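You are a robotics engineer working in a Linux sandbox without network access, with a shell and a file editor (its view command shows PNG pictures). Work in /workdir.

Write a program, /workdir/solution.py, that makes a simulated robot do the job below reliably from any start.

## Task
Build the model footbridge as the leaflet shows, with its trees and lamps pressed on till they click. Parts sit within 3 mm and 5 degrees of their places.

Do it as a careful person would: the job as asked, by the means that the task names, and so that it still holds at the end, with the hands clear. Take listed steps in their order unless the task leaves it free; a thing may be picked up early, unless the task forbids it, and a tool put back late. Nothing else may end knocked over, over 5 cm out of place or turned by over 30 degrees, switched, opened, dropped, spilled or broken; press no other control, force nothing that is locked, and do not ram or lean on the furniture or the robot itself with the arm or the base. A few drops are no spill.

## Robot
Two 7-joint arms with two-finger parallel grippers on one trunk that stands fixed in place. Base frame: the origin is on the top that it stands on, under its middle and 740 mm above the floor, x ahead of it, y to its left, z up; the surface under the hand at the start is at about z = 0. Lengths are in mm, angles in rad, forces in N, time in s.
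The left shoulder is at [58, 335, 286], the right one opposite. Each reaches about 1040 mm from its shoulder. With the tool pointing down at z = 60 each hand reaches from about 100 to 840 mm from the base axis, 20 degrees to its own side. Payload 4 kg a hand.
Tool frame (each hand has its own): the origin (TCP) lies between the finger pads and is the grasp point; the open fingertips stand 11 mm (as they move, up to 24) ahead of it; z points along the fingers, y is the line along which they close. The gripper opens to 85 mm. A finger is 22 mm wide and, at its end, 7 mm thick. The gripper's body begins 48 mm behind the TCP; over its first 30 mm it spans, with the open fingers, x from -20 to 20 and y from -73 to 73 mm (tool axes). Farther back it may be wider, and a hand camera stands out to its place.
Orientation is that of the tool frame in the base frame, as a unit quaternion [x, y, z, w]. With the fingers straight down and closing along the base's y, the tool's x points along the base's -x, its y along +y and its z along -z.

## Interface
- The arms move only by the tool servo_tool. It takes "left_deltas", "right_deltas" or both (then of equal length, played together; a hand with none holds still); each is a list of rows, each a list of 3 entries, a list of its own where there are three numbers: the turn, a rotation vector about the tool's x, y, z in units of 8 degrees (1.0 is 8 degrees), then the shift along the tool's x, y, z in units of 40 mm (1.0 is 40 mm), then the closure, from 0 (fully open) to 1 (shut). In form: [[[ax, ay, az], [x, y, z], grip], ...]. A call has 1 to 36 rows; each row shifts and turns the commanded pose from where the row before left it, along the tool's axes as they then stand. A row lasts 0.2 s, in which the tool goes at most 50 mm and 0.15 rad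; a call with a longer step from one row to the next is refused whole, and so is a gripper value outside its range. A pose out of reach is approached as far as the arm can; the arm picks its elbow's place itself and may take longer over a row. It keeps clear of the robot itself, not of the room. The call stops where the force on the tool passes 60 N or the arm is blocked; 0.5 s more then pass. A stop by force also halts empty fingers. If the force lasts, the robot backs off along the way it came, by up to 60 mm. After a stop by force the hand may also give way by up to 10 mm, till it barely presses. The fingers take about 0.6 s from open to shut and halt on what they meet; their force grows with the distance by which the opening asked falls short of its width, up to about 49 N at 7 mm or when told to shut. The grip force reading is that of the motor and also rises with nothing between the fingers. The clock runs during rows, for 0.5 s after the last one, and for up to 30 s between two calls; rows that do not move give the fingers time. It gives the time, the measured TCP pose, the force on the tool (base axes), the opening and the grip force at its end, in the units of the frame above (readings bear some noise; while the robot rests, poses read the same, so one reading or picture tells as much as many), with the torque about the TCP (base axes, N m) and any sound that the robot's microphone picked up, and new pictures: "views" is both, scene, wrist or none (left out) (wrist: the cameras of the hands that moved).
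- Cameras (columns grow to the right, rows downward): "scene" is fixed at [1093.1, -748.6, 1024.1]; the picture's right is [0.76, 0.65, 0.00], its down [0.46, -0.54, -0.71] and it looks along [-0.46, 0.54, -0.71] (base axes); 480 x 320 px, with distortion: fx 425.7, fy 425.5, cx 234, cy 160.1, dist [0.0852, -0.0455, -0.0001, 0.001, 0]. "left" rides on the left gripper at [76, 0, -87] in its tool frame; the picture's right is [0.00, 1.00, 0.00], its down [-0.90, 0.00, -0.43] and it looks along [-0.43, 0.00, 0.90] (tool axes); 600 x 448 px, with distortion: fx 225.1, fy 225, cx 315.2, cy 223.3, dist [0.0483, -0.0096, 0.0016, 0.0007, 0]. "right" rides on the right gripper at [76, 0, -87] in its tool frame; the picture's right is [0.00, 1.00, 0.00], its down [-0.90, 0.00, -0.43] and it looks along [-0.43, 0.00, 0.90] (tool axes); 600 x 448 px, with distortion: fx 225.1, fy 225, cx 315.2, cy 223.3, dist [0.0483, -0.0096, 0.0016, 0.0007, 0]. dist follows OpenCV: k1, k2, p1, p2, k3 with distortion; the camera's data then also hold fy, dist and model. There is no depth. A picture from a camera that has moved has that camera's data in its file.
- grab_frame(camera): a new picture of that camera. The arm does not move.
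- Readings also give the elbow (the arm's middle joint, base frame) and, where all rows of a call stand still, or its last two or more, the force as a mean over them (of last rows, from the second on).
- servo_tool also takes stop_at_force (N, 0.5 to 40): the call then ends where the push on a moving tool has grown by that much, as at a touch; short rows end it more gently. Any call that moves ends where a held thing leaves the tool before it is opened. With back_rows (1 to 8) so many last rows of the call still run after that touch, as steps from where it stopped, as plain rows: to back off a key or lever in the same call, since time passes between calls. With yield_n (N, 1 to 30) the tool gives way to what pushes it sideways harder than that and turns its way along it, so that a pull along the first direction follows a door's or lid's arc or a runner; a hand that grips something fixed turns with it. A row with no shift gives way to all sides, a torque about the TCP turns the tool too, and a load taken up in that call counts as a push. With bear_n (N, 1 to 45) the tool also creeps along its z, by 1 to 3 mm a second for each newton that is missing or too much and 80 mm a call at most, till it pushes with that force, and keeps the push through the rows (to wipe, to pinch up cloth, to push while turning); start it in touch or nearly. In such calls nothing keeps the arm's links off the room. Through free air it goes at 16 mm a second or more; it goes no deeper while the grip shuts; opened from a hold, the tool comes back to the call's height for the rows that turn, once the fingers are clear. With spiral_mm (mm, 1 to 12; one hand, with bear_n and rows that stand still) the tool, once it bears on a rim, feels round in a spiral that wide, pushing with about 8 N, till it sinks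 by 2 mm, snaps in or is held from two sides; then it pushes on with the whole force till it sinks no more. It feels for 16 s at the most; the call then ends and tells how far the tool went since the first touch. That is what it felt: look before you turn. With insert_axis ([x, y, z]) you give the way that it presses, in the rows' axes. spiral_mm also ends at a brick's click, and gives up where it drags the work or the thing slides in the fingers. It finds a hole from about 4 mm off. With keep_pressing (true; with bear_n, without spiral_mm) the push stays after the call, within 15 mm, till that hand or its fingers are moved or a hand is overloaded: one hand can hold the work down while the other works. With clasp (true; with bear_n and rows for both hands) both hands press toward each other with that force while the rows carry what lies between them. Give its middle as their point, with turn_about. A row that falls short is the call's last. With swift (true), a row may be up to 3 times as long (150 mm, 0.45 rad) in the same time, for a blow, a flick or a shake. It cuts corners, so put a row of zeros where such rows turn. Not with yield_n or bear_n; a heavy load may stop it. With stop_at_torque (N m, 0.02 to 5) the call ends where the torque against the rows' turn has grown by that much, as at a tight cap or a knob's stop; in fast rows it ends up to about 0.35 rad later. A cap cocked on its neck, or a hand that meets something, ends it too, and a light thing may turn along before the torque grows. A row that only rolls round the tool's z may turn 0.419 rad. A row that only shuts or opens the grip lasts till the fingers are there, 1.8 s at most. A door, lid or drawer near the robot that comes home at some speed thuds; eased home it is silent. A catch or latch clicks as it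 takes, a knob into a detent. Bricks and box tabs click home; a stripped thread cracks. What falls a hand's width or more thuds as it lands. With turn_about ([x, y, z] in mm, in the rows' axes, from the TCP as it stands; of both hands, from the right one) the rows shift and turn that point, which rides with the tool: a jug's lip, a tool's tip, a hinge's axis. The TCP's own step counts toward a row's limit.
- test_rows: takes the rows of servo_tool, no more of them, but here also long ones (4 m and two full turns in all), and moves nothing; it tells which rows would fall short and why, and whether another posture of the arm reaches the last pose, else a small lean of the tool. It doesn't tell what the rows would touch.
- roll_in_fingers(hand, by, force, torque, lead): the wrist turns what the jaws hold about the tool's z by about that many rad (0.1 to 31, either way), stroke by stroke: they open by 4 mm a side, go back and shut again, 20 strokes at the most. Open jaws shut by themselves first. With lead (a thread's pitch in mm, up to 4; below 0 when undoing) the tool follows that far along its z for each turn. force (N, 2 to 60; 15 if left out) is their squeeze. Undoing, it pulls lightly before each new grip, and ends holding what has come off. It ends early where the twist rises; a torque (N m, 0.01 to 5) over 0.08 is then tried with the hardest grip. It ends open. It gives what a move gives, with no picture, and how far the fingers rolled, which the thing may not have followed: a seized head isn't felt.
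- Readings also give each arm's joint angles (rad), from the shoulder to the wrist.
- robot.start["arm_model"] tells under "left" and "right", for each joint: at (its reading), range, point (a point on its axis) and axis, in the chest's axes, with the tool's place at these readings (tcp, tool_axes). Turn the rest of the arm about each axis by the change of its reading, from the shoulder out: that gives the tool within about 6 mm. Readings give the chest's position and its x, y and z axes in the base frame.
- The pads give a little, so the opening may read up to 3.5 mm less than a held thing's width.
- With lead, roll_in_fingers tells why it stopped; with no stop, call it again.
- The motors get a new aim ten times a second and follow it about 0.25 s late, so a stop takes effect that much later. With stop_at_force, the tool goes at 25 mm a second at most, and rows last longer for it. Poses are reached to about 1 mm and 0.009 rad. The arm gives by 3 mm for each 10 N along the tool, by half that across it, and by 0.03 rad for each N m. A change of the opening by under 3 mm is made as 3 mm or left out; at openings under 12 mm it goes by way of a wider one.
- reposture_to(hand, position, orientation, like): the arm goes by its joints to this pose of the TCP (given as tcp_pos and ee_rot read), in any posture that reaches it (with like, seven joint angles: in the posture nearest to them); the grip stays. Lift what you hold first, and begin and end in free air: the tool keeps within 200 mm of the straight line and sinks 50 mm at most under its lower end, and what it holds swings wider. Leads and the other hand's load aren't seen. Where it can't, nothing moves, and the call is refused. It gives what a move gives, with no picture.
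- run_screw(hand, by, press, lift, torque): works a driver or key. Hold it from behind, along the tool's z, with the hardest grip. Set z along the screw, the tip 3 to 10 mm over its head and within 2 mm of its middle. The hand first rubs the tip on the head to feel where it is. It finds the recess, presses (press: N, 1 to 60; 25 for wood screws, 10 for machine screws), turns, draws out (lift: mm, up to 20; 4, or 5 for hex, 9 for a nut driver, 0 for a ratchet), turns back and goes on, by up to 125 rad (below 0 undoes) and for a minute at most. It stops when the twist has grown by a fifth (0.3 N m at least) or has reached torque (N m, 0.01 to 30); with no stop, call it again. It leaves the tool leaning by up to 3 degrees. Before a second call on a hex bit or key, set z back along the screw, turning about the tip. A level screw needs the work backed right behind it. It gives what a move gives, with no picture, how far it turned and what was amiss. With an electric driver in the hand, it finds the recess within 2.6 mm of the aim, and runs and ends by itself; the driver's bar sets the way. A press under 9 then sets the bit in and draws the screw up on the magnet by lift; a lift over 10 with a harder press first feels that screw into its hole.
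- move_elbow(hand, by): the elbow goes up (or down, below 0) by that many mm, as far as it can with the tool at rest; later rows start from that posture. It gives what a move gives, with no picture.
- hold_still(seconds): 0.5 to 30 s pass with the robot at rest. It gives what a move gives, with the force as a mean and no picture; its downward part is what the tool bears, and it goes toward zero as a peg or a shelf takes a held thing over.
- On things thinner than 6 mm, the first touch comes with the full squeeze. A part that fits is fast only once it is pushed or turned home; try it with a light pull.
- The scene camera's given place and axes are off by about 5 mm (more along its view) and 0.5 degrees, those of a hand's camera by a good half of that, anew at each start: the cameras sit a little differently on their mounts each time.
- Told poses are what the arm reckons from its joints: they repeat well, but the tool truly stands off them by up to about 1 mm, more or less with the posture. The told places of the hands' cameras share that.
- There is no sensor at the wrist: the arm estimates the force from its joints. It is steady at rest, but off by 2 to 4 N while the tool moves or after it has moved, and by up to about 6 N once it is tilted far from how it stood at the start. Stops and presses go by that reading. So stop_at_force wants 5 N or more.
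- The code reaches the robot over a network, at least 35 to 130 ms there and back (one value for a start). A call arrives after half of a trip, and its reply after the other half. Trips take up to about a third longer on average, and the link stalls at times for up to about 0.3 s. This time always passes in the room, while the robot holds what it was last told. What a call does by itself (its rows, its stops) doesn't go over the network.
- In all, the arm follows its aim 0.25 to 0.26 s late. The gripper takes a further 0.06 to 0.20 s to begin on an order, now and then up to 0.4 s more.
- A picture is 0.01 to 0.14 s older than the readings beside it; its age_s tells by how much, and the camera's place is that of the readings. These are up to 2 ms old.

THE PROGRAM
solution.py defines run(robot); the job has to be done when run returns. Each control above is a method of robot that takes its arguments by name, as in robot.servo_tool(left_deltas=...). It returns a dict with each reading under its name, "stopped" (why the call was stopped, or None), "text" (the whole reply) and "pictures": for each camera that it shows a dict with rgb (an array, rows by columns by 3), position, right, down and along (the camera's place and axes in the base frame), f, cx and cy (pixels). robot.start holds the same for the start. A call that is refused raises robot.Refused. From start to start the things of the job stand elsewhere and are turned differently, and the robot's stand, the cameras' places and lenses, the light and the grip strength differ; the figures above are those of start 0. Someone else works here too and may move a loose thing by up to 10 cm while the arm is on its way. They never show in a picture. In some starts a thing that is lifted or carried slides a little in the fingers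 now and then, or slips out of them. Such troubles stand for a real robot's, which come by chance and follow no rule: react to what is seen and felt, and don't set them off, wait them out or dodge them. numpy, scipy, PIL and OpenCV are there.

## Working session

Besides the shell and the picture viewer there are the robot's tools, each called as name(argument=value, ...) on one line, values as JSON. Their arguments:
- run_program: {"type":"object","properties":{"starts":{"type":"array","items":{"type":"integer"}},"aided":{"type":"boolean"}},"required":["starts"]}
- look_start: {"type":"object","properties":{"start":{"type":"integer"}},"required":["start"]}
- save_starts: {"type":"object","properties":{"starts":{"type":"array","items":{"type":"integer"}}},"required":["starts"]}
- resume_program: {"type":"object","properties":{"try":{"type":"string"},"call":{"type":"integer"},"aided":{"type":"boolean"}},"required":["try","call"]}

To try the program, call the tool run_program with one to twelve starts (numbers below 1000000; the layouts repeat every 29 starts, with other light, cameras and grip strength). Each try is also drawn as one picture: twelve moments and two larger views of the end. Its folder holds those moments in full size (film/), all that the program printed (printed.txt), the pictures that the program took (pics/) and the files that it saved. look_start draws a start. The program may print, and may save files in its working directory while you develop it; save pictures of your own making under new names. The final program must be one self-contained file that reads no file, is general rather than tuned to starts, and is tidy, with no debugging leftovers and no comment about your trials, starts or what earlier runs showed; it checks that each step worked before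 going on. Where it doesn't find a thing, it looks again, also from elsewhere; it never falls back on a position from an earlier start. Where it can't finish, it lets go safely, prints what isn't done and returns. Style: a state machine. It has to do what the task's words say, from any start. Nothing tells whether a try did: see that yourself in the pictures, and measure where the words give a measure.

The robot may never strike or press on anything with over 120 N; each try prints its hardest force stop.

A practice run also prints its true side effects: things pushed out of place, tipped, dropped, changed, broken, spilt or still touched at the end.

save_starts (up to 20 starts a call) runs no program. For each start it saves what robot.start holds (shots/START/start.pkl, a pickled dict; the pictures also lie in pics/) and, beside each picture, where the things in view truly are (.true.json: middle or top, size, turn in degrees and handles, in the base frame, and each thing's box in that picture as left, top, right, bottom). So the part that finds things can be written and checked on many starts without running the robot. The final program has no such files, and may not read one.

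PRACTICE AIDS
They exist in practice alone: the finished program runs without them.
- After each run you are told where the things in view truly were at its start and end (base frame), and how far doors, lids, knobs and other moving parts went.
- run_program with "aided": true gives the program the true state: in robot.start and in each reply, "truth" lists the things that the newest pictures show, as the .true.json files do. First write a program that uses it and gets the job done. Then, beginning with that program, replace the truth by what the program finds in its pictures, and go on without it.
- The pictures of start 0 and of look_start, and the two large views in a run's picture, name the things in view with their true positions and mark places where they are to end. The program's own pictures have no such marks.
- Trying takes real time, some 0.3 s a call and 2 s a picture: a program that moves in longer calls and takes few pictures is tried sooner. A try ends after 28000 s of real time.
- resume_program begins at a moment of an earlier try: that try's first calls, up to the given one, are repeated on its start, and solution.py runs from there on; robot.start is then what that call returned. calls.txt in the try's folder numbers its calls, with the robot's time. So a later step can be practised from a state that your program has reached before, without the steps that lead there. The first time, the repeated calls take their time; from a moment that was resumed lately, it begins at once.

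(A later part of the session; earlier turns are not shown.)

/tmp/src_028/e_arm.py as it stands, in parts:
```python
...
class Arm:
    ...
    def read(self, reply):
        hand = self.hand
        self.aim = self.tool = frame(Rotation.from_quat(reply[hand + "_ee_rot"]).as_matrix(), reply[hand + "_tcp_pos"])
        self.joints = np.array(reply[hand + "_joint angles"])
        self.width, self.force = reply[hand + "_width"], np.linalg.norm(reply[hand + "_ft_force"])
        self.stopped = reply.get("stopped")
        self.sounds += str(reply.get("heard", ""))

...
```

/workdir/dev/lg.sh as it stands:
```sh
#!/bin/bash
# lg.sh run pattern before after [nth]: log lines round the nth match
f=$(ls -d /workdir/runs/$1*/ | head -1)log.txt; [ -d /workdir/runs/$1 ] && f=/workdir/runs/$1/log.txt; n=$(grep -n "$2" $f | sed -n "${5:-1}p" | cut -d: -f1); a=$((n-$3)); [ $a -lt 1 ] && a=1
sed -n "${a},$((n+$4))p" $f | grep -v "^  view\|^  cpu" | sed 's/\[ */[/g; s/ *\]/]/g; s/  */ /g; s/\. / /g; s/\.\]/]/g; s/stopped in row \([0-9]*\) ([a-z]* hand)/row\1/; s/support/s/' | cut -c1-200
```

```bash
cd /workdir; cat src/g_job.py
```

```text
# ---------------------------------------------------------------- the job

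# Stops of a hand's tour over its half of the bench: along the baseboard, away from the robot, height, camera side.
TOUR = ((40, 10, 120, 180), (330, -10, 175, 180), (430, 50, 175, -90), (310, 50, 175, -90), (200, 50, 175, -90),
        (60, 0, 120, -90), (70, 0, 120, 0), (150, -20, 175, 0), (340, 130, 175, 0))
MOST_SETBACKS, MOST_BUMPS, MOST_TOURS = 14, 4, 7


class State(Enum):
    LOCATE = auto()
    SURVEY = auto()
    STEADY = auto()
    CHOOSE = auto()
    FREE = auto()
    APPROACH = auto()
    GRASP = auto()
    CARRY = auto()
    ALIGN = auto()
    SEAT = auto()
    PRESS = auto()
    RELEASE = auto()
    CHECK = auto()
    SET_ASIDE = auto()
    SEARCH = auto()
    RESURVEY = auto()
    INSPECT = auto()
    TRUE_UP = auto()
    FINISH = auto()
    DONE = auto()


class Builder:
    """The state machine. Each state is a method that does its work and gives the next state."""

    def __init__(self, robot):
        self.robot, self.world = robot, World()
        self.arms = [Arm(robot, hand) for hand in ("right", "left")]
        self.planner = Planner(self.world, self.arms)
        self.transfer = None
        self.setbacks = self.tours = self.inspections = 0

    def run(self):
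        state = State.LOCATE
        while state is not State.DONE:
            try:
                state = getattr(self, state.name.lower())()
            except self.robot.Refused as refusal:
                print("A call was refused:", refusal)
                state = State.DONE if state is State.FINISH else State.FINISH
        undone = [place.kind.name for place in self.world.places if not place.is_done]
        print("Not in place: " + ", ".join(undone) if undone else "The footbridge is built.")

    # -------------------------------------------- helpers

    def setback(self, reason, state):
        """Goes on with a state after something has failed, unless too much has."""
        print("Setback:", reason)
        self.setbacks += 1
        return state if self.setbacks < MOST_SETBACKS and len(self.world.bumps) < MOST_BUMPS else State.FINISH

    def lost(self, reason):
        self.world.forget(self.transfer.part)
        return self.setback(f"the {self.transfer.part.kind.name} {reason}", State.SEARCH)

    def has_slipped_out(self):
        job = self.transfer
        job.part.pose = job.arm.tool @ job.held
        if job.arm.width > max(job.grasp.width - 8, 2.5):
            return False
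        job.arm.grip(job.release)
        self.world.note_fall(job.part.middle)
        return True

    def drive(self, arm, end, opening, transfer=None, any_posture=False):
        """Takes the first route to a pose that the robot expects to manage; tells whether the hand got there."""
        paths = self.planner.routes(arm, None if any_posture else arm.joints, arm.aim, end, transfer, 400)
        path = next(filter(arm.can_run, itertools.islice(paths, 30 if any_posture else 4)), None)
        arrived = bool(path) and arm.move(path, opening, rest=3)
        if path and arm.has_bumped:
            self.world.bumps.append(arm.tool[:3, 3])
        return arrived

    def park(self, arm):
        """Brings an empty hand home; only high over everything is its arm set right by the joints."""
        if apart(arm.tool, arm.home)[0] > 20 and not self.drive(arm, arm.home, OPEN):
            self.drive(arm, arm.home, OPEN, any_posture=True) or self.drive(arm, at_height(arm.aim, 300), OPEN, any_posture=True)
        if arm.tool[2, 3] > 290 and np.abs(arm.joints - arm.home_joints).max() > 0.35:
            arm.take_home_posture()
        return apart(arm.tool, arm.home)[0] <= 20

    def travel(self, arm, end, opening=None, transfer=None):
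        """Brings a hand to a pose over everything that is in the way, with the other hand parked."""
        if not all(self.park(other) for other in self.arms if other is not arm):
            return False
        if self.drive(arm, end, opening, transfer):
            return True
        if arm.has_bumped:
            return False
        if transfer is None and self.park(arm) and self.drive(arm, end, opening):
            return True
        return self.planner.patience == BOLD and self.drive(arm, end, opening, transfer, any_posture=True)

    def withdraw(self):
        """Opens the fingers round the part, and takes the hand back the way it came."""
        job = self.transfer
        job.arm.grip(job.release)
        job.arm.steer(job.arm.aim @ shift(0, 0, -job.grasp.standoff), step=12)

    def try_again(self, reason):
        """Lifts a part that didn't go home; after three tries it is gripped anew."""
        job = self.transfer
        job.tries += 1
        job.arm.steer(shift(0, 0, max(job.depth + 14 - job.offset(self.world)[1], 8)) @ job.arm.aim, step=4)
        return self.setback(f"the {job.part.kind.name} {reason}", State.ALIGN if job.tries < 3 else State.SET_ASIDE)

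    def nearest_arms(self, point):
        return sorted(self.arms, key=lambda arm: np.linalg.norm(arm.chain.shoulder - point))

    def look_at(self, arm, point, side, distance):
        """A list of the view of a point, which is empty if the hand can't get there."""
        pose = self.planner.viewpoint(arm, point, side, distance)
        return [arm.view()] if pose is not None and self.travel(arm, pose, OPEN) else []

    def pinch(self, point, width, way):
        """Closes a hand across the baseboard with its fingertips at a point of it, draws that along a vector and lets go.

        Gives a list of the view from there afterward, which is empty if no hand can get there.
        """
        world, hand = self.world, gripper_shape(width + 16, True)
        for arm, side in itertools.product(self.nearest_arms(carry(world.baseboard, point)), (0, 180)):
            over = tool_pose(point + (fingertip(width) + 30) * Z, side)
            if (gap(hand, shift(0, 0, -30) @ world.baseboard @ over, world.things(), 3) > 2
                    and self.travel(arm, world.baseboard @ over, width + 16) and world.track_baseboard([arm.view()])):
                arm.steer(world.baseboard @ over)
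                if not arm.feel(-30 * Z, 7, 4):
                    arm.grip(width - 3)
                    start = arm.tool
                    arm.feel(way, 12, 3)
                    arm.grip(width + 16)
                    world.move_baseboard(shift((arm.tool - start)[:3, 3]) @ world.baseboard)
                arm.steer(shift(0, 0, 90) @ arm.aim)
                return [arm.view()]
        return []

    def drag(self, arm, tool, way):
        """Presses the shut fingers on a low part and draws it along a vector; tells whether they met it."""
        if not self.travel(arm, shift(0, 0, 20) @ tool, 0):
            arm.grip(OPEN)
            return False
        has_met = arm.feel(-34 * Z, 6, 2)
        if has_met:
            arm.bear(8, sweep(arm.aim, shift(way) @ arm.aim, step=3))
        arm.steer(shift(0, 0, 40) @ arm.aim)
        arm.grip(OPEN)
        return has_met

    def tour(self, arm):
        """Views of an arm's half of the bench; each further tour stops at other points."""
        bench, stray = facing_robot(self.world.baseboard), min(self.tours, 3) * np.array([25, 25, 0, 20])
        stops = TOUR + self.world.random.uniform(-1, 1, np.shape(TOUR)) * stray
        return [view for along, away, distance, side in stops
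                for view in self.look_at(arm, carry(bench, (along * arm.side, -away, 0)),
                                         heading(-bench[:3, 1]) + side * arm.side, distance)]

    # -------------------------------------------- states that look

    def locate(self):
        """Finds the baseboard roughly, from where the hands stand and with the fixed camera."""
        scene = self.robot.grab_frame(camera="scene")["pictures"]["scene"]
        views = [arm.view() for arm in self.arms] + [View(scene, Mount(scene))]
        self.world.baseboard = find_flat(BASEBOARD, views, self.world.random, GROUND - 14)
        for arm in self.arms[::-1]:
            arm.take_home_posture()
        return State.SURVEY if self.world.baseboard is not None else self.setback("no baseboard in sight", State.LOCATE)

    def survey(self):
        """Each hand tours its half of the bench; its views set its camera right and show where the things are."""
        world, views = self.world, []
        for arm in self.arms:
            seen = self.tour(arm)
            if len(seen) < 4 or not world.calibrate(seen):
                self.tours += 1
                return self.setback("the baseboard isn't where it seemed", State.LOCATE)
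            views += seen
        self.tours += 1
        if not world.find_bench(views):
            return self.setback("the bench wasn't made out", State.SURVEY)
        self.planner.fence_in()
        world.find_missing(views)
        return State.STEADY if len(world.parts) == len(world.places) else State.RESURVEY

    def search(self):
        """Looks from all sides at the points where parts were lost."""
        world, views = self.world, []
        while world.traces:
            point = world.traces.pop()
            views += [view for side in (180, 90, 0, -90) for view in self.look_at(self.nearest_arms(point)[0], point, side, 150)]
        world.review(views)
        world.find_missing(views)
        return State.CHOOSE if len(world.parts) == len(world.places) else State.RESURVEY

    def resurvey(self):
        """Tours the whole bench again."""
        world = self.world
        if self.tours >= MOST_TOURS:
            return State.FINISH
        views = [view for arm in self.arms for view in self.tour(arm)]
        self.tours += 1
        if not (world.track_baseboard(views) or world.refind_baseboard(views)):
            return self.setback("the baseboard is lost", State.RESURVEY)
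        world.review(views)
        world.find_missing(views)
        world.traces.clear()
        return State.STEADY

    def inspect(self):
        """Looks the finished model over; a part that has left its place is put back."""
        world, views = self.world, []
        self.inspections += 1
        for end in (1, -1):
            point = carry(world.baseboard, (125 * end, 0, 60))
            views += [view for side in (-90, 0, 90) for view in self.look_at(
                self.nearest_arms(point)[0], point, heading(end * world.baseboard[:3, 0]) + side, 110)]
        if not (world.track_baseboard(views) or world.refind_baseboard(views)):
            return self.setback("the baseboard is lost", State.RESURVEY)
        views = world.anchored(views)
        if world.sway(views) > 2 and self.inspections < 3:
            return State.TRUE_UP
        for part in world.built()[::-1]:
            support = world.refit(part, views, 2, 1.5)
            if support is None or part.place.has_clicked or any(place.part for place in world.borne_by(part.place)):
                continue
            if support < 0.25:
                world.forget(part)
            elif not world.sits_in(part, part.place):
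                world.take_out(part)
        return State.CHOOSE if world.open_places() and self.inspections < 4 else State.FINISH

    # -------------------------------------------- states that set the model right

    def steady(self):
        """Draws a baseboard that hangs over the project board's rim back onto it, by the pegs of a pier."""
        world = self.world
        for end in (1, -1):
            way = world.way_onto_board()
            views = self.pinch((105 * end, 0, 2.5), 40, way) if way is not None else []
            if views and not (world.track_baseboard(views, (10, 6, 4, 3, 2, 2)) or world.refind_baseboard(views)):
                return self.setback("the baseboard is lost", State.RESURVEY)
        return State.CHOOSE

    def true_up(self):
        """Stands leaning trusses upright, by closing the fingers on the middle cross beam where it belongs."""
        self.pinch((0, 0, 118), 58, 0 * Z)
        return State.INSPECT

    # -------------------------------------------- states that move a part

    def choose(self):
        world, places = self.world, self.world.open_places()
        if world.traces:
            return State.SEARCH
        if not places:
            return State.INSPECT
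        self.transfer = self.planner.next_transfer(places, QUICK) or self.planner.next_transfer(places, PATIENT)
        if self.transfer is None and all(self.park(arm) for arm in self.arms):
            self.transfer = self.planner.next_transfer(places, BOLD)
        return State.APPROACH if self.transfer else State.FREE

    def free(self):
        """Parts that can't be taken are looked for anew; every other time, a neighbour goes aside or one is dragged."""
        world, planner, kind = self.world, self.planner, self.world.open_places()[0].kind
        parts, planner.patience = world.loose(kind), PATIENT
        if self.setbacks % 2:
            self.transfer = next(filter(None, map(planner.making_way, parts)), None)
            if self.transfer:
                return self.setback(f"the {kind.name} is hemmed in", State.APPROACH)
            any(self.drag(*plan) for plan in map(planner.dragging, parts) if plan)
        for part in parts:
            world.forget(part)
        return self.setback(f"no {kind.name} is to be had", State.SEARCH if parts else State.RESURVEY)

    def approach(self):
        """Brings the open hand before the part, and measures it from there."""
        world, job = self.world, self.transfer
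        arm, part = job.arm, job.part
        over = shift(0, 0, 30) @ job.before()
        if not self.travel(arm, over, max(job.opening, 60)):
            self.planner.shun(arm, part.pose @ inverse(job.held))
            return self.setback(f"the {part.kind.name} wasn't reached", State.CHOOSE)
        if not arm.steer(job.before(), step=5, stop_at_force=9):
            arm.steer(over)
            self.planner.shun(arm, part.pose @ inverse(job.held))
            return self.lost("has something in its way")
        views, screens = [arm.view()], world.screens(part)
        starts = [shift(aside * arm.tool[:3, 1]) @ part.pose for aside in (0, -2, 2)]
        fits = [settle(part.kind, views, start, [TABLE_TOP, BOARD_TOP, GROUND, DECK_TOP], screens) for start in starts]
        pose = best_borne_out(views, part.kind.shape, fits, screens)
        if edge_support(views, part.kind.shape, pose, screens)[0] < 0.38:
            return self.lost("isn't where it was")
        distance, angle = part.kind.mismatch(pose, part.pose)
        part.pose = pose
        world.review(views, part)
        if world.traces or distance > 5 or angle > 8:
            return self.setback("things have moved", State.CHOOSE)
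        return State.GRASP

    def grasp(self):
        """Moves in on the part, grips it, looks how it sits, and lifts it."""
        job = self.transfer
        arm, part, shape, screens = job.arm, job.part, job.part.kind.shape, self.world.screens(job.part)
        tool, job.origin = part.pose @ inverse(job.held), part.pose
        arm.steer(job.before(), job.opening)
        if arm.feel((tool - arm.aim)[:3, 3], 8, 4) and apart(arm.tool, tool)[0] > 2.5:
            arm.steer(job.before(), step=12)
            self.planner.shun(arm, tool)
            return self.lost("was not free to be taken")
        arm.move([], job.grasp.width + 3.5, rest=1)
        arm.grip(0)
        view = arm.view()
        job.held = fit_hold(view, shape, inverse(arm.tool) @ part.pose, screens)
        if abs(arm.width - job.grasp.width) > 4.5 or hold_support(view, shape, job.held, screens) < 0.3:
            self.withdraw()
            self.planner.shun(arm, tool)
            return self.lost("was missed")
        job.marks = Marks(view, shape, job.held, screens)
        arm.move(sweep(arm.aim, shift(0, 0, 21) @ arm.aim, step=5))
        return self.lost("slipped out") if self.has_slipped_out() else State.CARRY

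    def carry(self):
        """Takes the part to a point over its goal; the last of the way down is felt, in case the part hangs low."""
        job = self.transfer
        passes_deck = job.place and job.part.kind is STAIR
        arrived = self.travel(job.arm, job.hover(self.world, 72 if passes_deck else 36), transfer=job)
        if arrived:
            job.arm.steer(job.hover(self.world), step=5, stop_at_force=9)
        if self.has_slipped_out():
            return self.lost("slipped out")
        if not arrived:
            self.planner.shun(job.arm, job.hover(self.world, -job.depth))
            return self.setback("the way was blocked", State.SET_ASIDE)
        return State.ALIGN

    def align(self):
        """Measures the held part and its place in one picture, and brings the one over the other."""
        world, job = self.world, self.transfer
        if self.has_slipped_out():
            return self.lost("slipped out")
        arm, part, view, screens = job.arm, job.part, job.arm.view(), world.screens(job.part)
        held, has_slid = job.marks.follow(view, job.held, screens, world.random)
        if held is None or hold_support(view, part.kind.shape, held, screens) < 0.3:
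            return self.setback(f"the {part.kind.name} can't be made out", State.SET_ASIDE if job.place else State.SEAT)
        job.held = held
        if job.place and not world.track_baseboard([view]):
            arm.steer(shift(0, 0, 90) @ arm.aim)
            part.pose = arm.tool @ job.held
            found = world.refind_baseboard([arm.view()])
            return self.setback("the baseboard has moved", State.CARRY if found else State.SET_ASIDE)
        for holder in dict(job.place.holds if job.place else ()):
            world.refit(holder.part, [view], (0.4, 0.02, 0.2), (0.1, 0.4, 0.05))
        if has_slid:
            fits = self.planner.visit(arm, part, job.goal(world), Grasp(part.kind, held, job.grasp.width, 0, True), RELEASES)
            return self.setback(f"the {part.kind.name} slid in the fingers", State.CARRY if fits else State.SET_ASIDE)
        low = job.hover(world, 3)
        level = at_height(low, arm.aim[2, 3])
        arm.move(sweep(arm.aim, level, step=5) + sweep(level, low, step=5), rest=2, stop_at_force=9)
        return State.SEAT

    def seat(self):
        """Lowers the part till it bears; on a rim it is lifted and tried again, then with a feel for the hole."""
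        world, job = self.world, self.transfer
        arm, rim = job.arm, job.depth - 3.5
        arm.sounds = ""
        arm.feel(-(job.offset(world)[1] + 9) * Z, 7, 1.5)
        if self.has_slipped_out():
            return self.lost("slipped out")
        if not job.place:
            return State.RELEASE
        if job.offset(world)[1] > rim and job.tries > 0:
            arm.bear(10, spiral_mm=2 + job.tries)
        height = job.offset(world)[1]
        if job.place.needs_click and (height < 3.3 or arm.heard_click):
            return State.PRESS
        if not job.place.needs_click and height < rim:
            if height > 1.8:
                arm.feel(-(height + 8) * Z, 18, 1.0)
            if job.offset(world)[1] < 1.8 or job.tries > 0:
                return State.RELEASE
        return self.try_again("stood on a rim")

    def press(self):
        """Presses a tree or a lamp on, harder each time, till it clicks or gives way in the fingers."""
        job = self.transfer
        arm, start = job.arm, job.arm.tool
        for force in (20, 30, 40, 45):
            if arm.heard_click or apart(arm.tool, start)[0] > 4:
                break
            if force < 45:
                arm.feel(-(4 + 0.45 * force) * Z, force, 1.0)
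            else:
                arm.bear(force)
        job.place.has_clicked = arm.heard_click
        return State.RELEASE if job.place.has_clicked else self.try_again("didn't click")

    def release(self):
        job = self.transfer
        job.part.pose = job.arm.tool @ job.held
        self.withdraw()
        job.arm.grip(max(job.release, 60))
        return State.CHECK

    def check(self):
        """Looks whether the part stays where it was let go; one that is to carry others is measured from two sides."""
        world, job = self.world, self.transfer
        arm, part, place, views = job.arm, job.part, job.place, [job.arm.view()]
        if place and not world.track_baseboard(views):
            world.refind_baseboard(views)
        part.pose = job.goal(world)
        if place and world.borne_by(place):
            side = attitude(arm.tool)[1]
            for swing in sorted((-90, 90), key=lambda swing: abs(arm.joints[6] - np.radians(swing))):
                views += world.anchored(self.look_at(arm, part.middle, side + swing, 90)) if len(views) < 2 else []
            for holder in dict(place.holds):
                world.refit(holder.part, views, (0.4, 0.1, 0.3), (0.6, 0.5, 0.2))
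        support = world.refit(part, views, (2, 1, 2), (1.5, 1.5, 0.7)) or 0
        if not (place and place.has_clicked):
            if support < 0.35:
                return self.lost("didn't stay")
            if place and not world.sits_in(part, place):
                return self.setback(f"the {part.kind.name} isn't home", State.CHOOSE)
        if place:
            world.build_in(part, place)
            self.setbacks = 0
        return State.CHOOSE

    def set_aside(self):
        """Puts the held part down, so that it can be gripped anew."""
        job = self.transfer
        job.part.pose = job.arm.tool @ job.held
        aside = self.planner.putting_down(job)
        if aside:
            self.transfer = aside
            return State.CARRY
        job.arm.feel(-400 * Z, 7, 4)
        job.place, job.end = None, job.arm.tool @ job.held
        return State.RELEASE

    def finish(self):
        """Sets down what a hand still holds, and takes both hands away."""
        for arm in self.arms:
            if arm.opening == 0:
                arm.feel(-400 * Z, 7, 4)
                self.withdraw()
            self.park(arm)
        return State.DONE


def run(robot):
    Builder(robot).run()
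```

```bash
cd /workdir; ls runs | tail -30; for r in 215 221; do echo "== $r"; dev/lg.sh 028_start$r "wasn't reached" 12 3; done
```

```text
025_start91
025_start92
025_start98
026_start200
026_start201
026_start202
026_start203
026_start204
026_start205
026_start206
026_start207
026_start208
026_start209
026_start210
026_start211
027_start2
027_start28
027_start6
028_start212
028_start213
028_start214
028_start215
028_start216
028_start217
028_start218
028_start219
028_start220
028_start221
028_start222
028_start223
== 215
 t531.2 r tcp[454.8 -69.5 194.8] w21.6 g0 F[2 -0 -3] 
 t532.8 r tcp[454.8 -69.5 194.7] w59.5 g0 F[2 -0 -3] 
CHECK
 baseboard [454.8 -69.9 27.9] e[-0.1 0 90] s 0.72 1512
 refit cross beam [0.5 -0.5 116.6] e[-0.2 -0.2 179.9] s 0.82
CHOOSE
 plan tree [456 197 27] left place [443.4 192 12] e[0 0 60] cost 69 width 30 open 48/38 lean 45/45 cam 151/60 tcp in part [12.55 -0 67.55]
APPROACH
 t539.6 r tcp[406.9 -514.4 330.2] w85.2 g0 F[-1 0 -0] 
 NO DRIVE left [507.1 168.7 105.6] e[180 -45 150.6] [-0.7 0.21 -0.26 1.56 0.05 1.38 0.44] {}
 NO DRIVE left [507.1 168.7 105.6] e[180 -45 150.6] [-0.7 0.21 -0.26 1.56 0.05 1.38 0.44] {}
 SETBACK the tree wasn't reached
CHOOSE
 plan tree [456 197 27] left place [443.4 192 12] e[0 0 60] cost 74 width 30 open 48/38 lean 30/60 cam -29/-120 tcp in part [15.37 0 63.87]
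== 221
CHECK
 baseboard [454.9 -70 27.9] e[0 0.1 90] s 0.73 939
 refit stair [156.7 0.2 0.4] e[-0.5 -0.3 179.6] s 0.6
CHOOSE
 plan stair [333 262 31] right place 4 cost 60 width 34 open 52/42 lean 29/0 cam -120/-90 tcp in part [19 0 40.38]
APPROACH
 t421.6 l tcp[402.8 515.3 329.7] w84.8 g0 F[0 0 0] 
 t424.6 l tcp[402.3 514.3 329.8] w84.8 g0 F[3 1 0] 
 NO DRIVE right [314.5 295.4 118.8] e[-150.8 -0.3 -119.7] [-0.59 0.2 -0.11 1.56 0.02 1.38 0.47] {}
 NO DRIVE right [314.5 295.4 118.8] e[-150.8 -0.3 -119.7] [-0.59 0.2 -0.11 1.56 0.02 1.38 0.47] {}
 SETBACK the stair wasn't reached
CHOOSE
 plan stair [333 262 31] left place [578 -107.8 12] e[0 0 60] cost 79 width 34 open 52/42 lean 41/30 cam 52/60 tcp in part [20.19 0 34.72]
```

```bash
cd /workdir; for r in 221 222 217; do echo "== $r"; dev/lg.sh 028_start$r "stood on a rim" 16 16; done
```

```text
== 221
 hold: from planned [-0.85 0.35 0.89] r[0.06 -0.19 0.01] s 0.57
 t257.3 r tcp[611.3 -70.2 55.7] w56.9 g51 F[-1 -0 -2] 
CARRY
 t259.9 r tcp[454.5 -68.4 134.4] w56.9 g51 F[0 -2 -1] 
 t261.9 r tcp[455.2 -68.3 112.1] w56.9 g50 F[-1 -3 -4] 
ALIGN
 slide: best 0.79 held 0.79 [0 0 -0] r[0 0 0] 
 hold: from planned [-1.42 0.42 1.19] r[0.18 -0.27 0] s 0.61
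 baseboard [455.4 -69.8 27.6] e[-0.1 0 90] s 0.80 573
 refit pier [105.5 -0.3 -0.2] e[-0.1 -0.5 -0.1] s None
 refit pier [-105.7 0.1 -0] e[0.3 -0.2 0.1] s None
 t263.7 r tcp[455.3 -68.7 102.1] w56.9 g50 F[-3 -2 -2] off [-0.12 -0.38 15.28] 0.12 
SEAT
 t265.3 r tcp[455.5 -68.7 98.6] w56.9 g50 F[-3 -1 2] off [-0.25 -0.58 11.79] 0.41 row5: touch 
 t267.1 r tcp[454.7 -69 112.5] w56.9 g50 F[-1 -3 -2] off [-0.43 0.21 25.68] 0.12 
 SETBACK the deck stood on a rim
ALIGN
 slide: best 0.76 held 0.76 [0 0 -0] r[0 0 0] 
 hold: from planned [-1.66 0.46 1.32] r[0.25 -0.32 0.01] s 0.61
 baseboard [455.1 -70 27.6] e[-0 0.1 90] s 0.80 579
 refit pier [105.5 -0.3 -0.2] e[-0.1 -0.5 -0.1] s None
 refit pier [-105.7 0.1 -0] e[0.3 -0.2 0.1] s None
 t269.0 r tcp[454.7 -68.3 102.2] w56.9 g51 F[0 0 -2] off [0.16 -0.09 15.25] 0.09 
SEAT
 t270.8 r tcp[454.8 -68 99.1] w56.9 g50 F[-2 -1 -1] off [0.46 -0.19 12.15] 0.09 row6: touch 
 t275.1 r tcp[454.1 -69.9 86.9] w56.9 g50 F[-3 -1 -1] off [-1.45 0.69 -0.05] 0.41 row10: it sank and bears again, or is held from two sides {'the right tool went since the first touch': [-0.9, -2.1, -
RELEASE
 t276.4 r tcp[454 -69.8 86.9] w66.0 g0 F[-3 -1 -2] 
 t278.0 r tcp[454.4 -70 117.8] w66.0 g0 F[-2 -2 -2] 
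 t279.1 r tcp[454.3 -70 117.7] w66.0 g0 F[-2 -2 -2] 
CHECK
== 222
 hold: from planned [-0.45 0.01 0.58] r[0.09 -0.05 -0.11] s 0.63
 t224.2 r tcp[560.6 -69.8 56.3] w56.8 g43 F[-0 2 -3] 
CARRY
 t226.9 r tcp[405 -70.7 135.7] w56.8 g43 F[-1 0 -2] 
 t228.9 r tcp[405.4 -70.2 113.4] w56.8 g44 F[-1 -0 0] 
ALIGN
 slide: best 0.79 held 0.79 [0 -0 -0] r[0 0 0] 
 hold: from planned [-0.46 0.03 0.69] r[0.18 -0.11 -0.12] s 0.63
 baseboard [405.5 -69 28] e[-0.1 0.1 90.1] s 0.80 603
 refit pier [105.1 -0.2 -0.1] e[0.1 -0.4 0.1] s None
 refit pier [-105.2 -0.1 -0.1] e[0.2 -0.8 -0] s None
 t230.8 r tcp[405.3 -68.7 101.5] w56.8 g43 F[-0 1 -2] off [-0.1 0.03 14.78] 0.05 
SEAT
 t232.6 r tcp[405.6 -68.2 98.8] w56.8 g44 F[-1 1 -1] off [0.41 -0.26 12.08] 0.05 row6: touch 
 t234.3 r tcp[405.3 -68.4 112.8] w56.8 g43 F[-1 2 -2] off [0.18 0.01 26.08] 0.05 
 SETBACK the deck stood on a rim
ALIGN
 slide: best 0.78 held 0.78 [-0 -0 -0] r[0 0 0] 
 hold: from planned [-0.47 0.04 0.7] r[0.22 -0.1 -0.11] s 0.62
 baseboard [405.3 -68.7 28.2] e[-0.1 0.1 90.1] s 0.80 603
 refit pier [105.1 -0.2 -0.1] e[0.1 -0.4 0.1] s None
 refit pier [-105.2 -0.1 -0.1] e[0.2 -0.8 -0] s None
 t236.3 r tcp[405.2 -68.8 101.7] w56.8 g43 F[0 0 1] off [-0.43 -0.06 14.71] 0.04 
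SEAT
 t238.8 r tcp[405.7 -68.2 93] w56.8 g43 F[-1 0 0] off [0.11 -0.61 6.01] 0.24 row10: touch 
 t242.7 r tcp[405.4 -69.1 87.2] w56.8 g44 F[-1 1 -0] off [-0.62 -0.2 0.21] 0.24 row15: touch 
RELEASE
 t244.3 r tcp[405.1 -69.1 87.1] w66.1 g0 F[-1 1 -0] 
 t245.9 r tcp[405.7 -68.8 117.8] w66.1 g0 F[-0 1 -1] 
 t247.1 r tcp[405.6 -68.9 117.7] w66.1 g0 F[0 1 -1] 
CHECK
== 217
 hold: from planned [1.97 -0.07 3.8] r[0.03 -5.04 -0.12] s 0.53
 baseboard [447.9 -162.6 27.9] e[-0 -0 89.6] s 0.74 567
 SETBACK the stair slid in the fingers
CARRY
 t347.9 r tcp[446.8 -303.4 154] w33.9 g38 F[-0 0 -1] 
 t351.2 r tcp[446.8 -303.4 95.7] w33.9 g38 F[-2 3 -1] 
ALIGN
 slide: best 0.53 held 0.52 [-0.25 0.07 0.14] r[-0.11 0.3 -0.14] 
 hold: from planned [2.14 -0.12 3.66] r[-0.13 -5.11 -0.13] s 0.46
 baseboard [448.1 -162.5 28] e[0 -0.1 89.5] s 0.71 564
 t354.4 r tcp[447 -303.4 84.6] w33.9 g38 F[-2 2 -1] off [-0.22 -0 11.91] 0.34 
SEAT
 t356.8 r tcp[447.1 -303.5 74.8] w33.9 g38 F[-2 -0 0] off [-0.33 -0.11 2.11] 0.34 row9: touch 
 t359.2 r tcp[447.3 -303.7 74.7] w33.9 g38 F[-2 0 -0] off [-0.21 -0.29 1.9] 0.66 row9: touch 
 t361.3 r tcp[446.8 -303.5 94.2] w33.9 g37 F[-1 0 -0] off [-0.57 -0.1 21.61] 0.23 
 SETBACK the stair stood on a rim
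ALIGN
 slide: best 0.53 held 0.50 [-0.31 0.03 0.21] r[-0.14 0.25 -0.11] 
 hold: from planned [2.19 -0.12 3.62] r[-0.22 -5.17 -0.24] s 0.47
 baseboard [448 -162.6 28] e[-0 0 89.6] s 0.75 564
 t364.4 r tcp[446.8 -303.2 83.5] w33.9 g38 F[0 -1 1] off [-0.14 0.08 10.68] 0.24 
SEAT
 t367.0 r tcp[446.5 -303.2 74.9] w33.9 g37 F[-1 0 1] off [-0.14 0.38 2.08] 0.24 row10: touch 
 t369.6 r tcp[446.9 -303.4 74.9] w33.9 g38 F[-0 -1 1] off [-0.15 -0.11 2.01] 0.34 row10: touch 
RELEASE
 t371.1 r tcp[446.9 -303.4 74.8] w42.0 g0 F[-0 -0 1] 
 t373.1 r tcp[446.8 -299.2 125.1] w42.0 g0 F[-1 -0 -1] 
 t374.6 r tcp[446.8 -299.3 125] w59.9 g0 F[-1 -0 -1] 
CHECK
 baseboard [448.5 -162.5 27.9] e[0.1 -0.1 89.5] s 0.75 822
```

```bash
cd /workdir; cat src/*.py | grep -v '#DEV' > /tmp/plain.py; python3 -m pyflakes /tmp/plain.py 2>&1 | head; awk 'length>120' /tmp/plain.py | wc -l; awk 'length>125' /tmp/plain.py | wc -l;  awk 'length>120{print FILENAME":"FNR": "length": "$0}' src/*.py
python3 - <<'E'
import ast,re,collections
s=open('/tmp/plain.py').read(); t=ast.parse(s)
words=collections.Counter(re.findall(r'[A-Za-z_]\w*',s))
for n in ast.walk(t):
    if isinstance(n,(ast.FunctionDef,ast.ClassDef)) and words[n.name]==1: print('once def',n.name)
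    if isinstance(n,ast.Name) and isinstance(n.ctx,ast.Store) and words[n.id]==1: print('once var',n.id)
loads={n.attr for n in ast.walk(t) if isinstance(n,ast.Attribute) and isinstance(n.ctx,ast.Load)}
for n in ast.walk(t):
    if isinstance(n,ast.Attribute) and isinstance(n.ctx,ast.Store) and n.attr not in loads: print('attr never read',n.attr)
for f in ast.walk(t):
    if isinstance(f,ast.FunctionDef):
        used={n.id for n in ast.walk(f) if isinstance(n,ast.Name) and isinstance(n.ctx,ast.Load)}
        for a in f.args.args:
            if a.arg not in used and a.arg not in('self','_eye'): print('arg unused',f.name,a.arg)
        for n in ast.walk(f):
            if isinstance(n,ast.Name) and isinstance(n.ctx,ast.Store) and n.id not in used and n.id!='_': print('local unused',f.name,n.id)
E
```

```text
python3.13: No module named pyflakes
29
7
src/a_geom.py:165: 130:                 self.bends += list(np.hstack([rim] + [np.cross(rim[:, 3:], Z) * out + up * Z for out, up in slopes[i - 1:i + 1]]))
src/b_kit.py:172: 124:     """Pinches that stand up a thin part that lies on its side: a corner of the leaning fingers ends just over the floor."""
src/b_kit.py:216: 122:             + [Pinch((x, 0, z), Y, 58, cost, range(-45, 60, 15)) for x, z, cost in ((6, 5, 15), (-6, 5, 15), (0, 8, 25))])
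src/c_view.py:130: 121:         """The undistorted picture as hue and brightness against the project board; overexposed red is told from blue."""
src/c_view.py:154: 125:         total = sum(shares.values()) - sum(np.minimum(shares["grey"], shares[alike]) for alike in ("white", "black")) + 0.003
src/c_view.py:309: 121:         columns, rows = (np.clip(local[..., i, :] / depth * np.float32(view.focal[i]) + np.float32(view.centre[i] + 0.5),
src/c_view.py:326: 121:             values = self.lookup(index, (in_camera.reshape(-1, 4) @ self.points).reshape(len(poses), 3, -1), self.layers)
src/d_find.py:112: 133:     return sorted(seeing, key=lambda view: np.linalg.norm(view.eye - point) + 200 * (not view.sees(point[None], screens)[0]))[:count]
src/d_find.py:190: 124:     prior = Prior(pose, np.array([0.7, 0.4 * freedom, 0.7]), np.array([0.7 * freedom, 0.8, 0.4 * freedom]), view.tool, pads)
src/d_find.py:201: 122:     """The edges of a held part just where its hand's camera shows them, each weighted by how well it tells of a slide."""
src/d_find.py:366: 124:             starts, screens = [shift(aside * self.baseboard[:3, 1]) @ beam.pose for aside in (0, -3, 3)], self.screens(beam)
src/d_find.py:421: 121:         """Fits a part anew near its known pose; gives how well the views bear it out, or None if they hardly show it."""
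src/d_find.py:463: 121:         leaflet = find_flat(LEAFLET, views, self.random, TABLE_TOP, self.board @ shift(0, 190, 0) @ turn(Z, -90), blanks)
src/e_arm.py:37: 121:     return [[(rotvec(step) / np.radians(8)).tolist(), (step[:3, 3] / 40).tolist(), 1 - opening / OPEN] for step in steps]
src/f_plan.py:94: 123:             lines = ((carry(self.world.leaflet, np.linspace(*LEAFLET_RIDGE, 24)), 0), (np.outer(range(0, 900, 30), Z), 20),
src/f_plan.py:198: 123:         stretches = [(arm, max(np.linalg.norm((point - arm.chain.shoulder)[:2]) for point in points)) for arm in self.arms]
src/f_plan.py:216: 125:                                                                  np.arange(reach + 15 - wide, wide - reach - 10, 15), [0])))]
src/f_plan.py:219: 124:             if all(np.linalg.norm(point - other) > 55 for _, other in chosen) and gap(room, shift(point), obstacles, 2) > 1:
src/f_plan.py:268: 127:             transfers = [urgent] if urgent else list(filter(None, (self.first_move(part, places, stagings) for part in parts)))
src/f_plan.py:281: 124:         asides = (self.staging(other, other.middle + 130 * unit((other.middle - part.middle) * [1, 1, 0]), other.kind.rests)
src/f_plan.py:302: 124:                      for degrees in (25, 15, -35) for slot in (SLOT_SIDE, -SLOT_SIDE)] if part.kind is DECK else [np.eye(4)]
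src/f_plan.py:317: 122:         ends = (shift(point) @ turn(Z, degrees) @ upright for degrees in (0, 45, -45, 90, -90, 180) for _, point in spots)
src/f_plan.py:349: 127:             legs = [sweep(a, b, long_way and i == len(corners) // 2 - 1) for i, (a, b) in enumerate(zip(corners, corners[1:]))]
src/f_plan.py:351: 123:             if all(gap(shape, sag @ pose @ offset, obstacles, 16) > 15 for pose in aloft for shape, offset, sag in bodies):
src/f_plan.py:359: 129:         return (path for path in itertools.chain(arches, others) if path and (joints is None or arm.chain.follows(joints, path)))
src/g_job.py:88: 129:             self.drive(arm, arm.home, OPEN, any_posture=True) or self.drive(arm, at_height(arm.aim, 300), OPEN, any_posture=True)
src/g_job.py:127: 122:         """Closes a hand across the baseboard with its fingertips at a point of it, draws that along a vector and lets go.
src/g_job.py:199: 129:             views += [view for side in (180, 90, 0, -90) for view in self.look_at(self.nearest_arms(point)[0], point, side, 150)]
src/g_job.py:363: 125:             fits = self.planner.visit(arm, part, job.goal(world), Grasp(part.kind, held, job.grasp.width, 0, True), RELEASES)
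once def locate
once def survey
once def resurvey
once def inspect
once def steady
once def true_up
once def choose
once def approach
once def align
once def seat
once def press
once def check
once def set_aside
```

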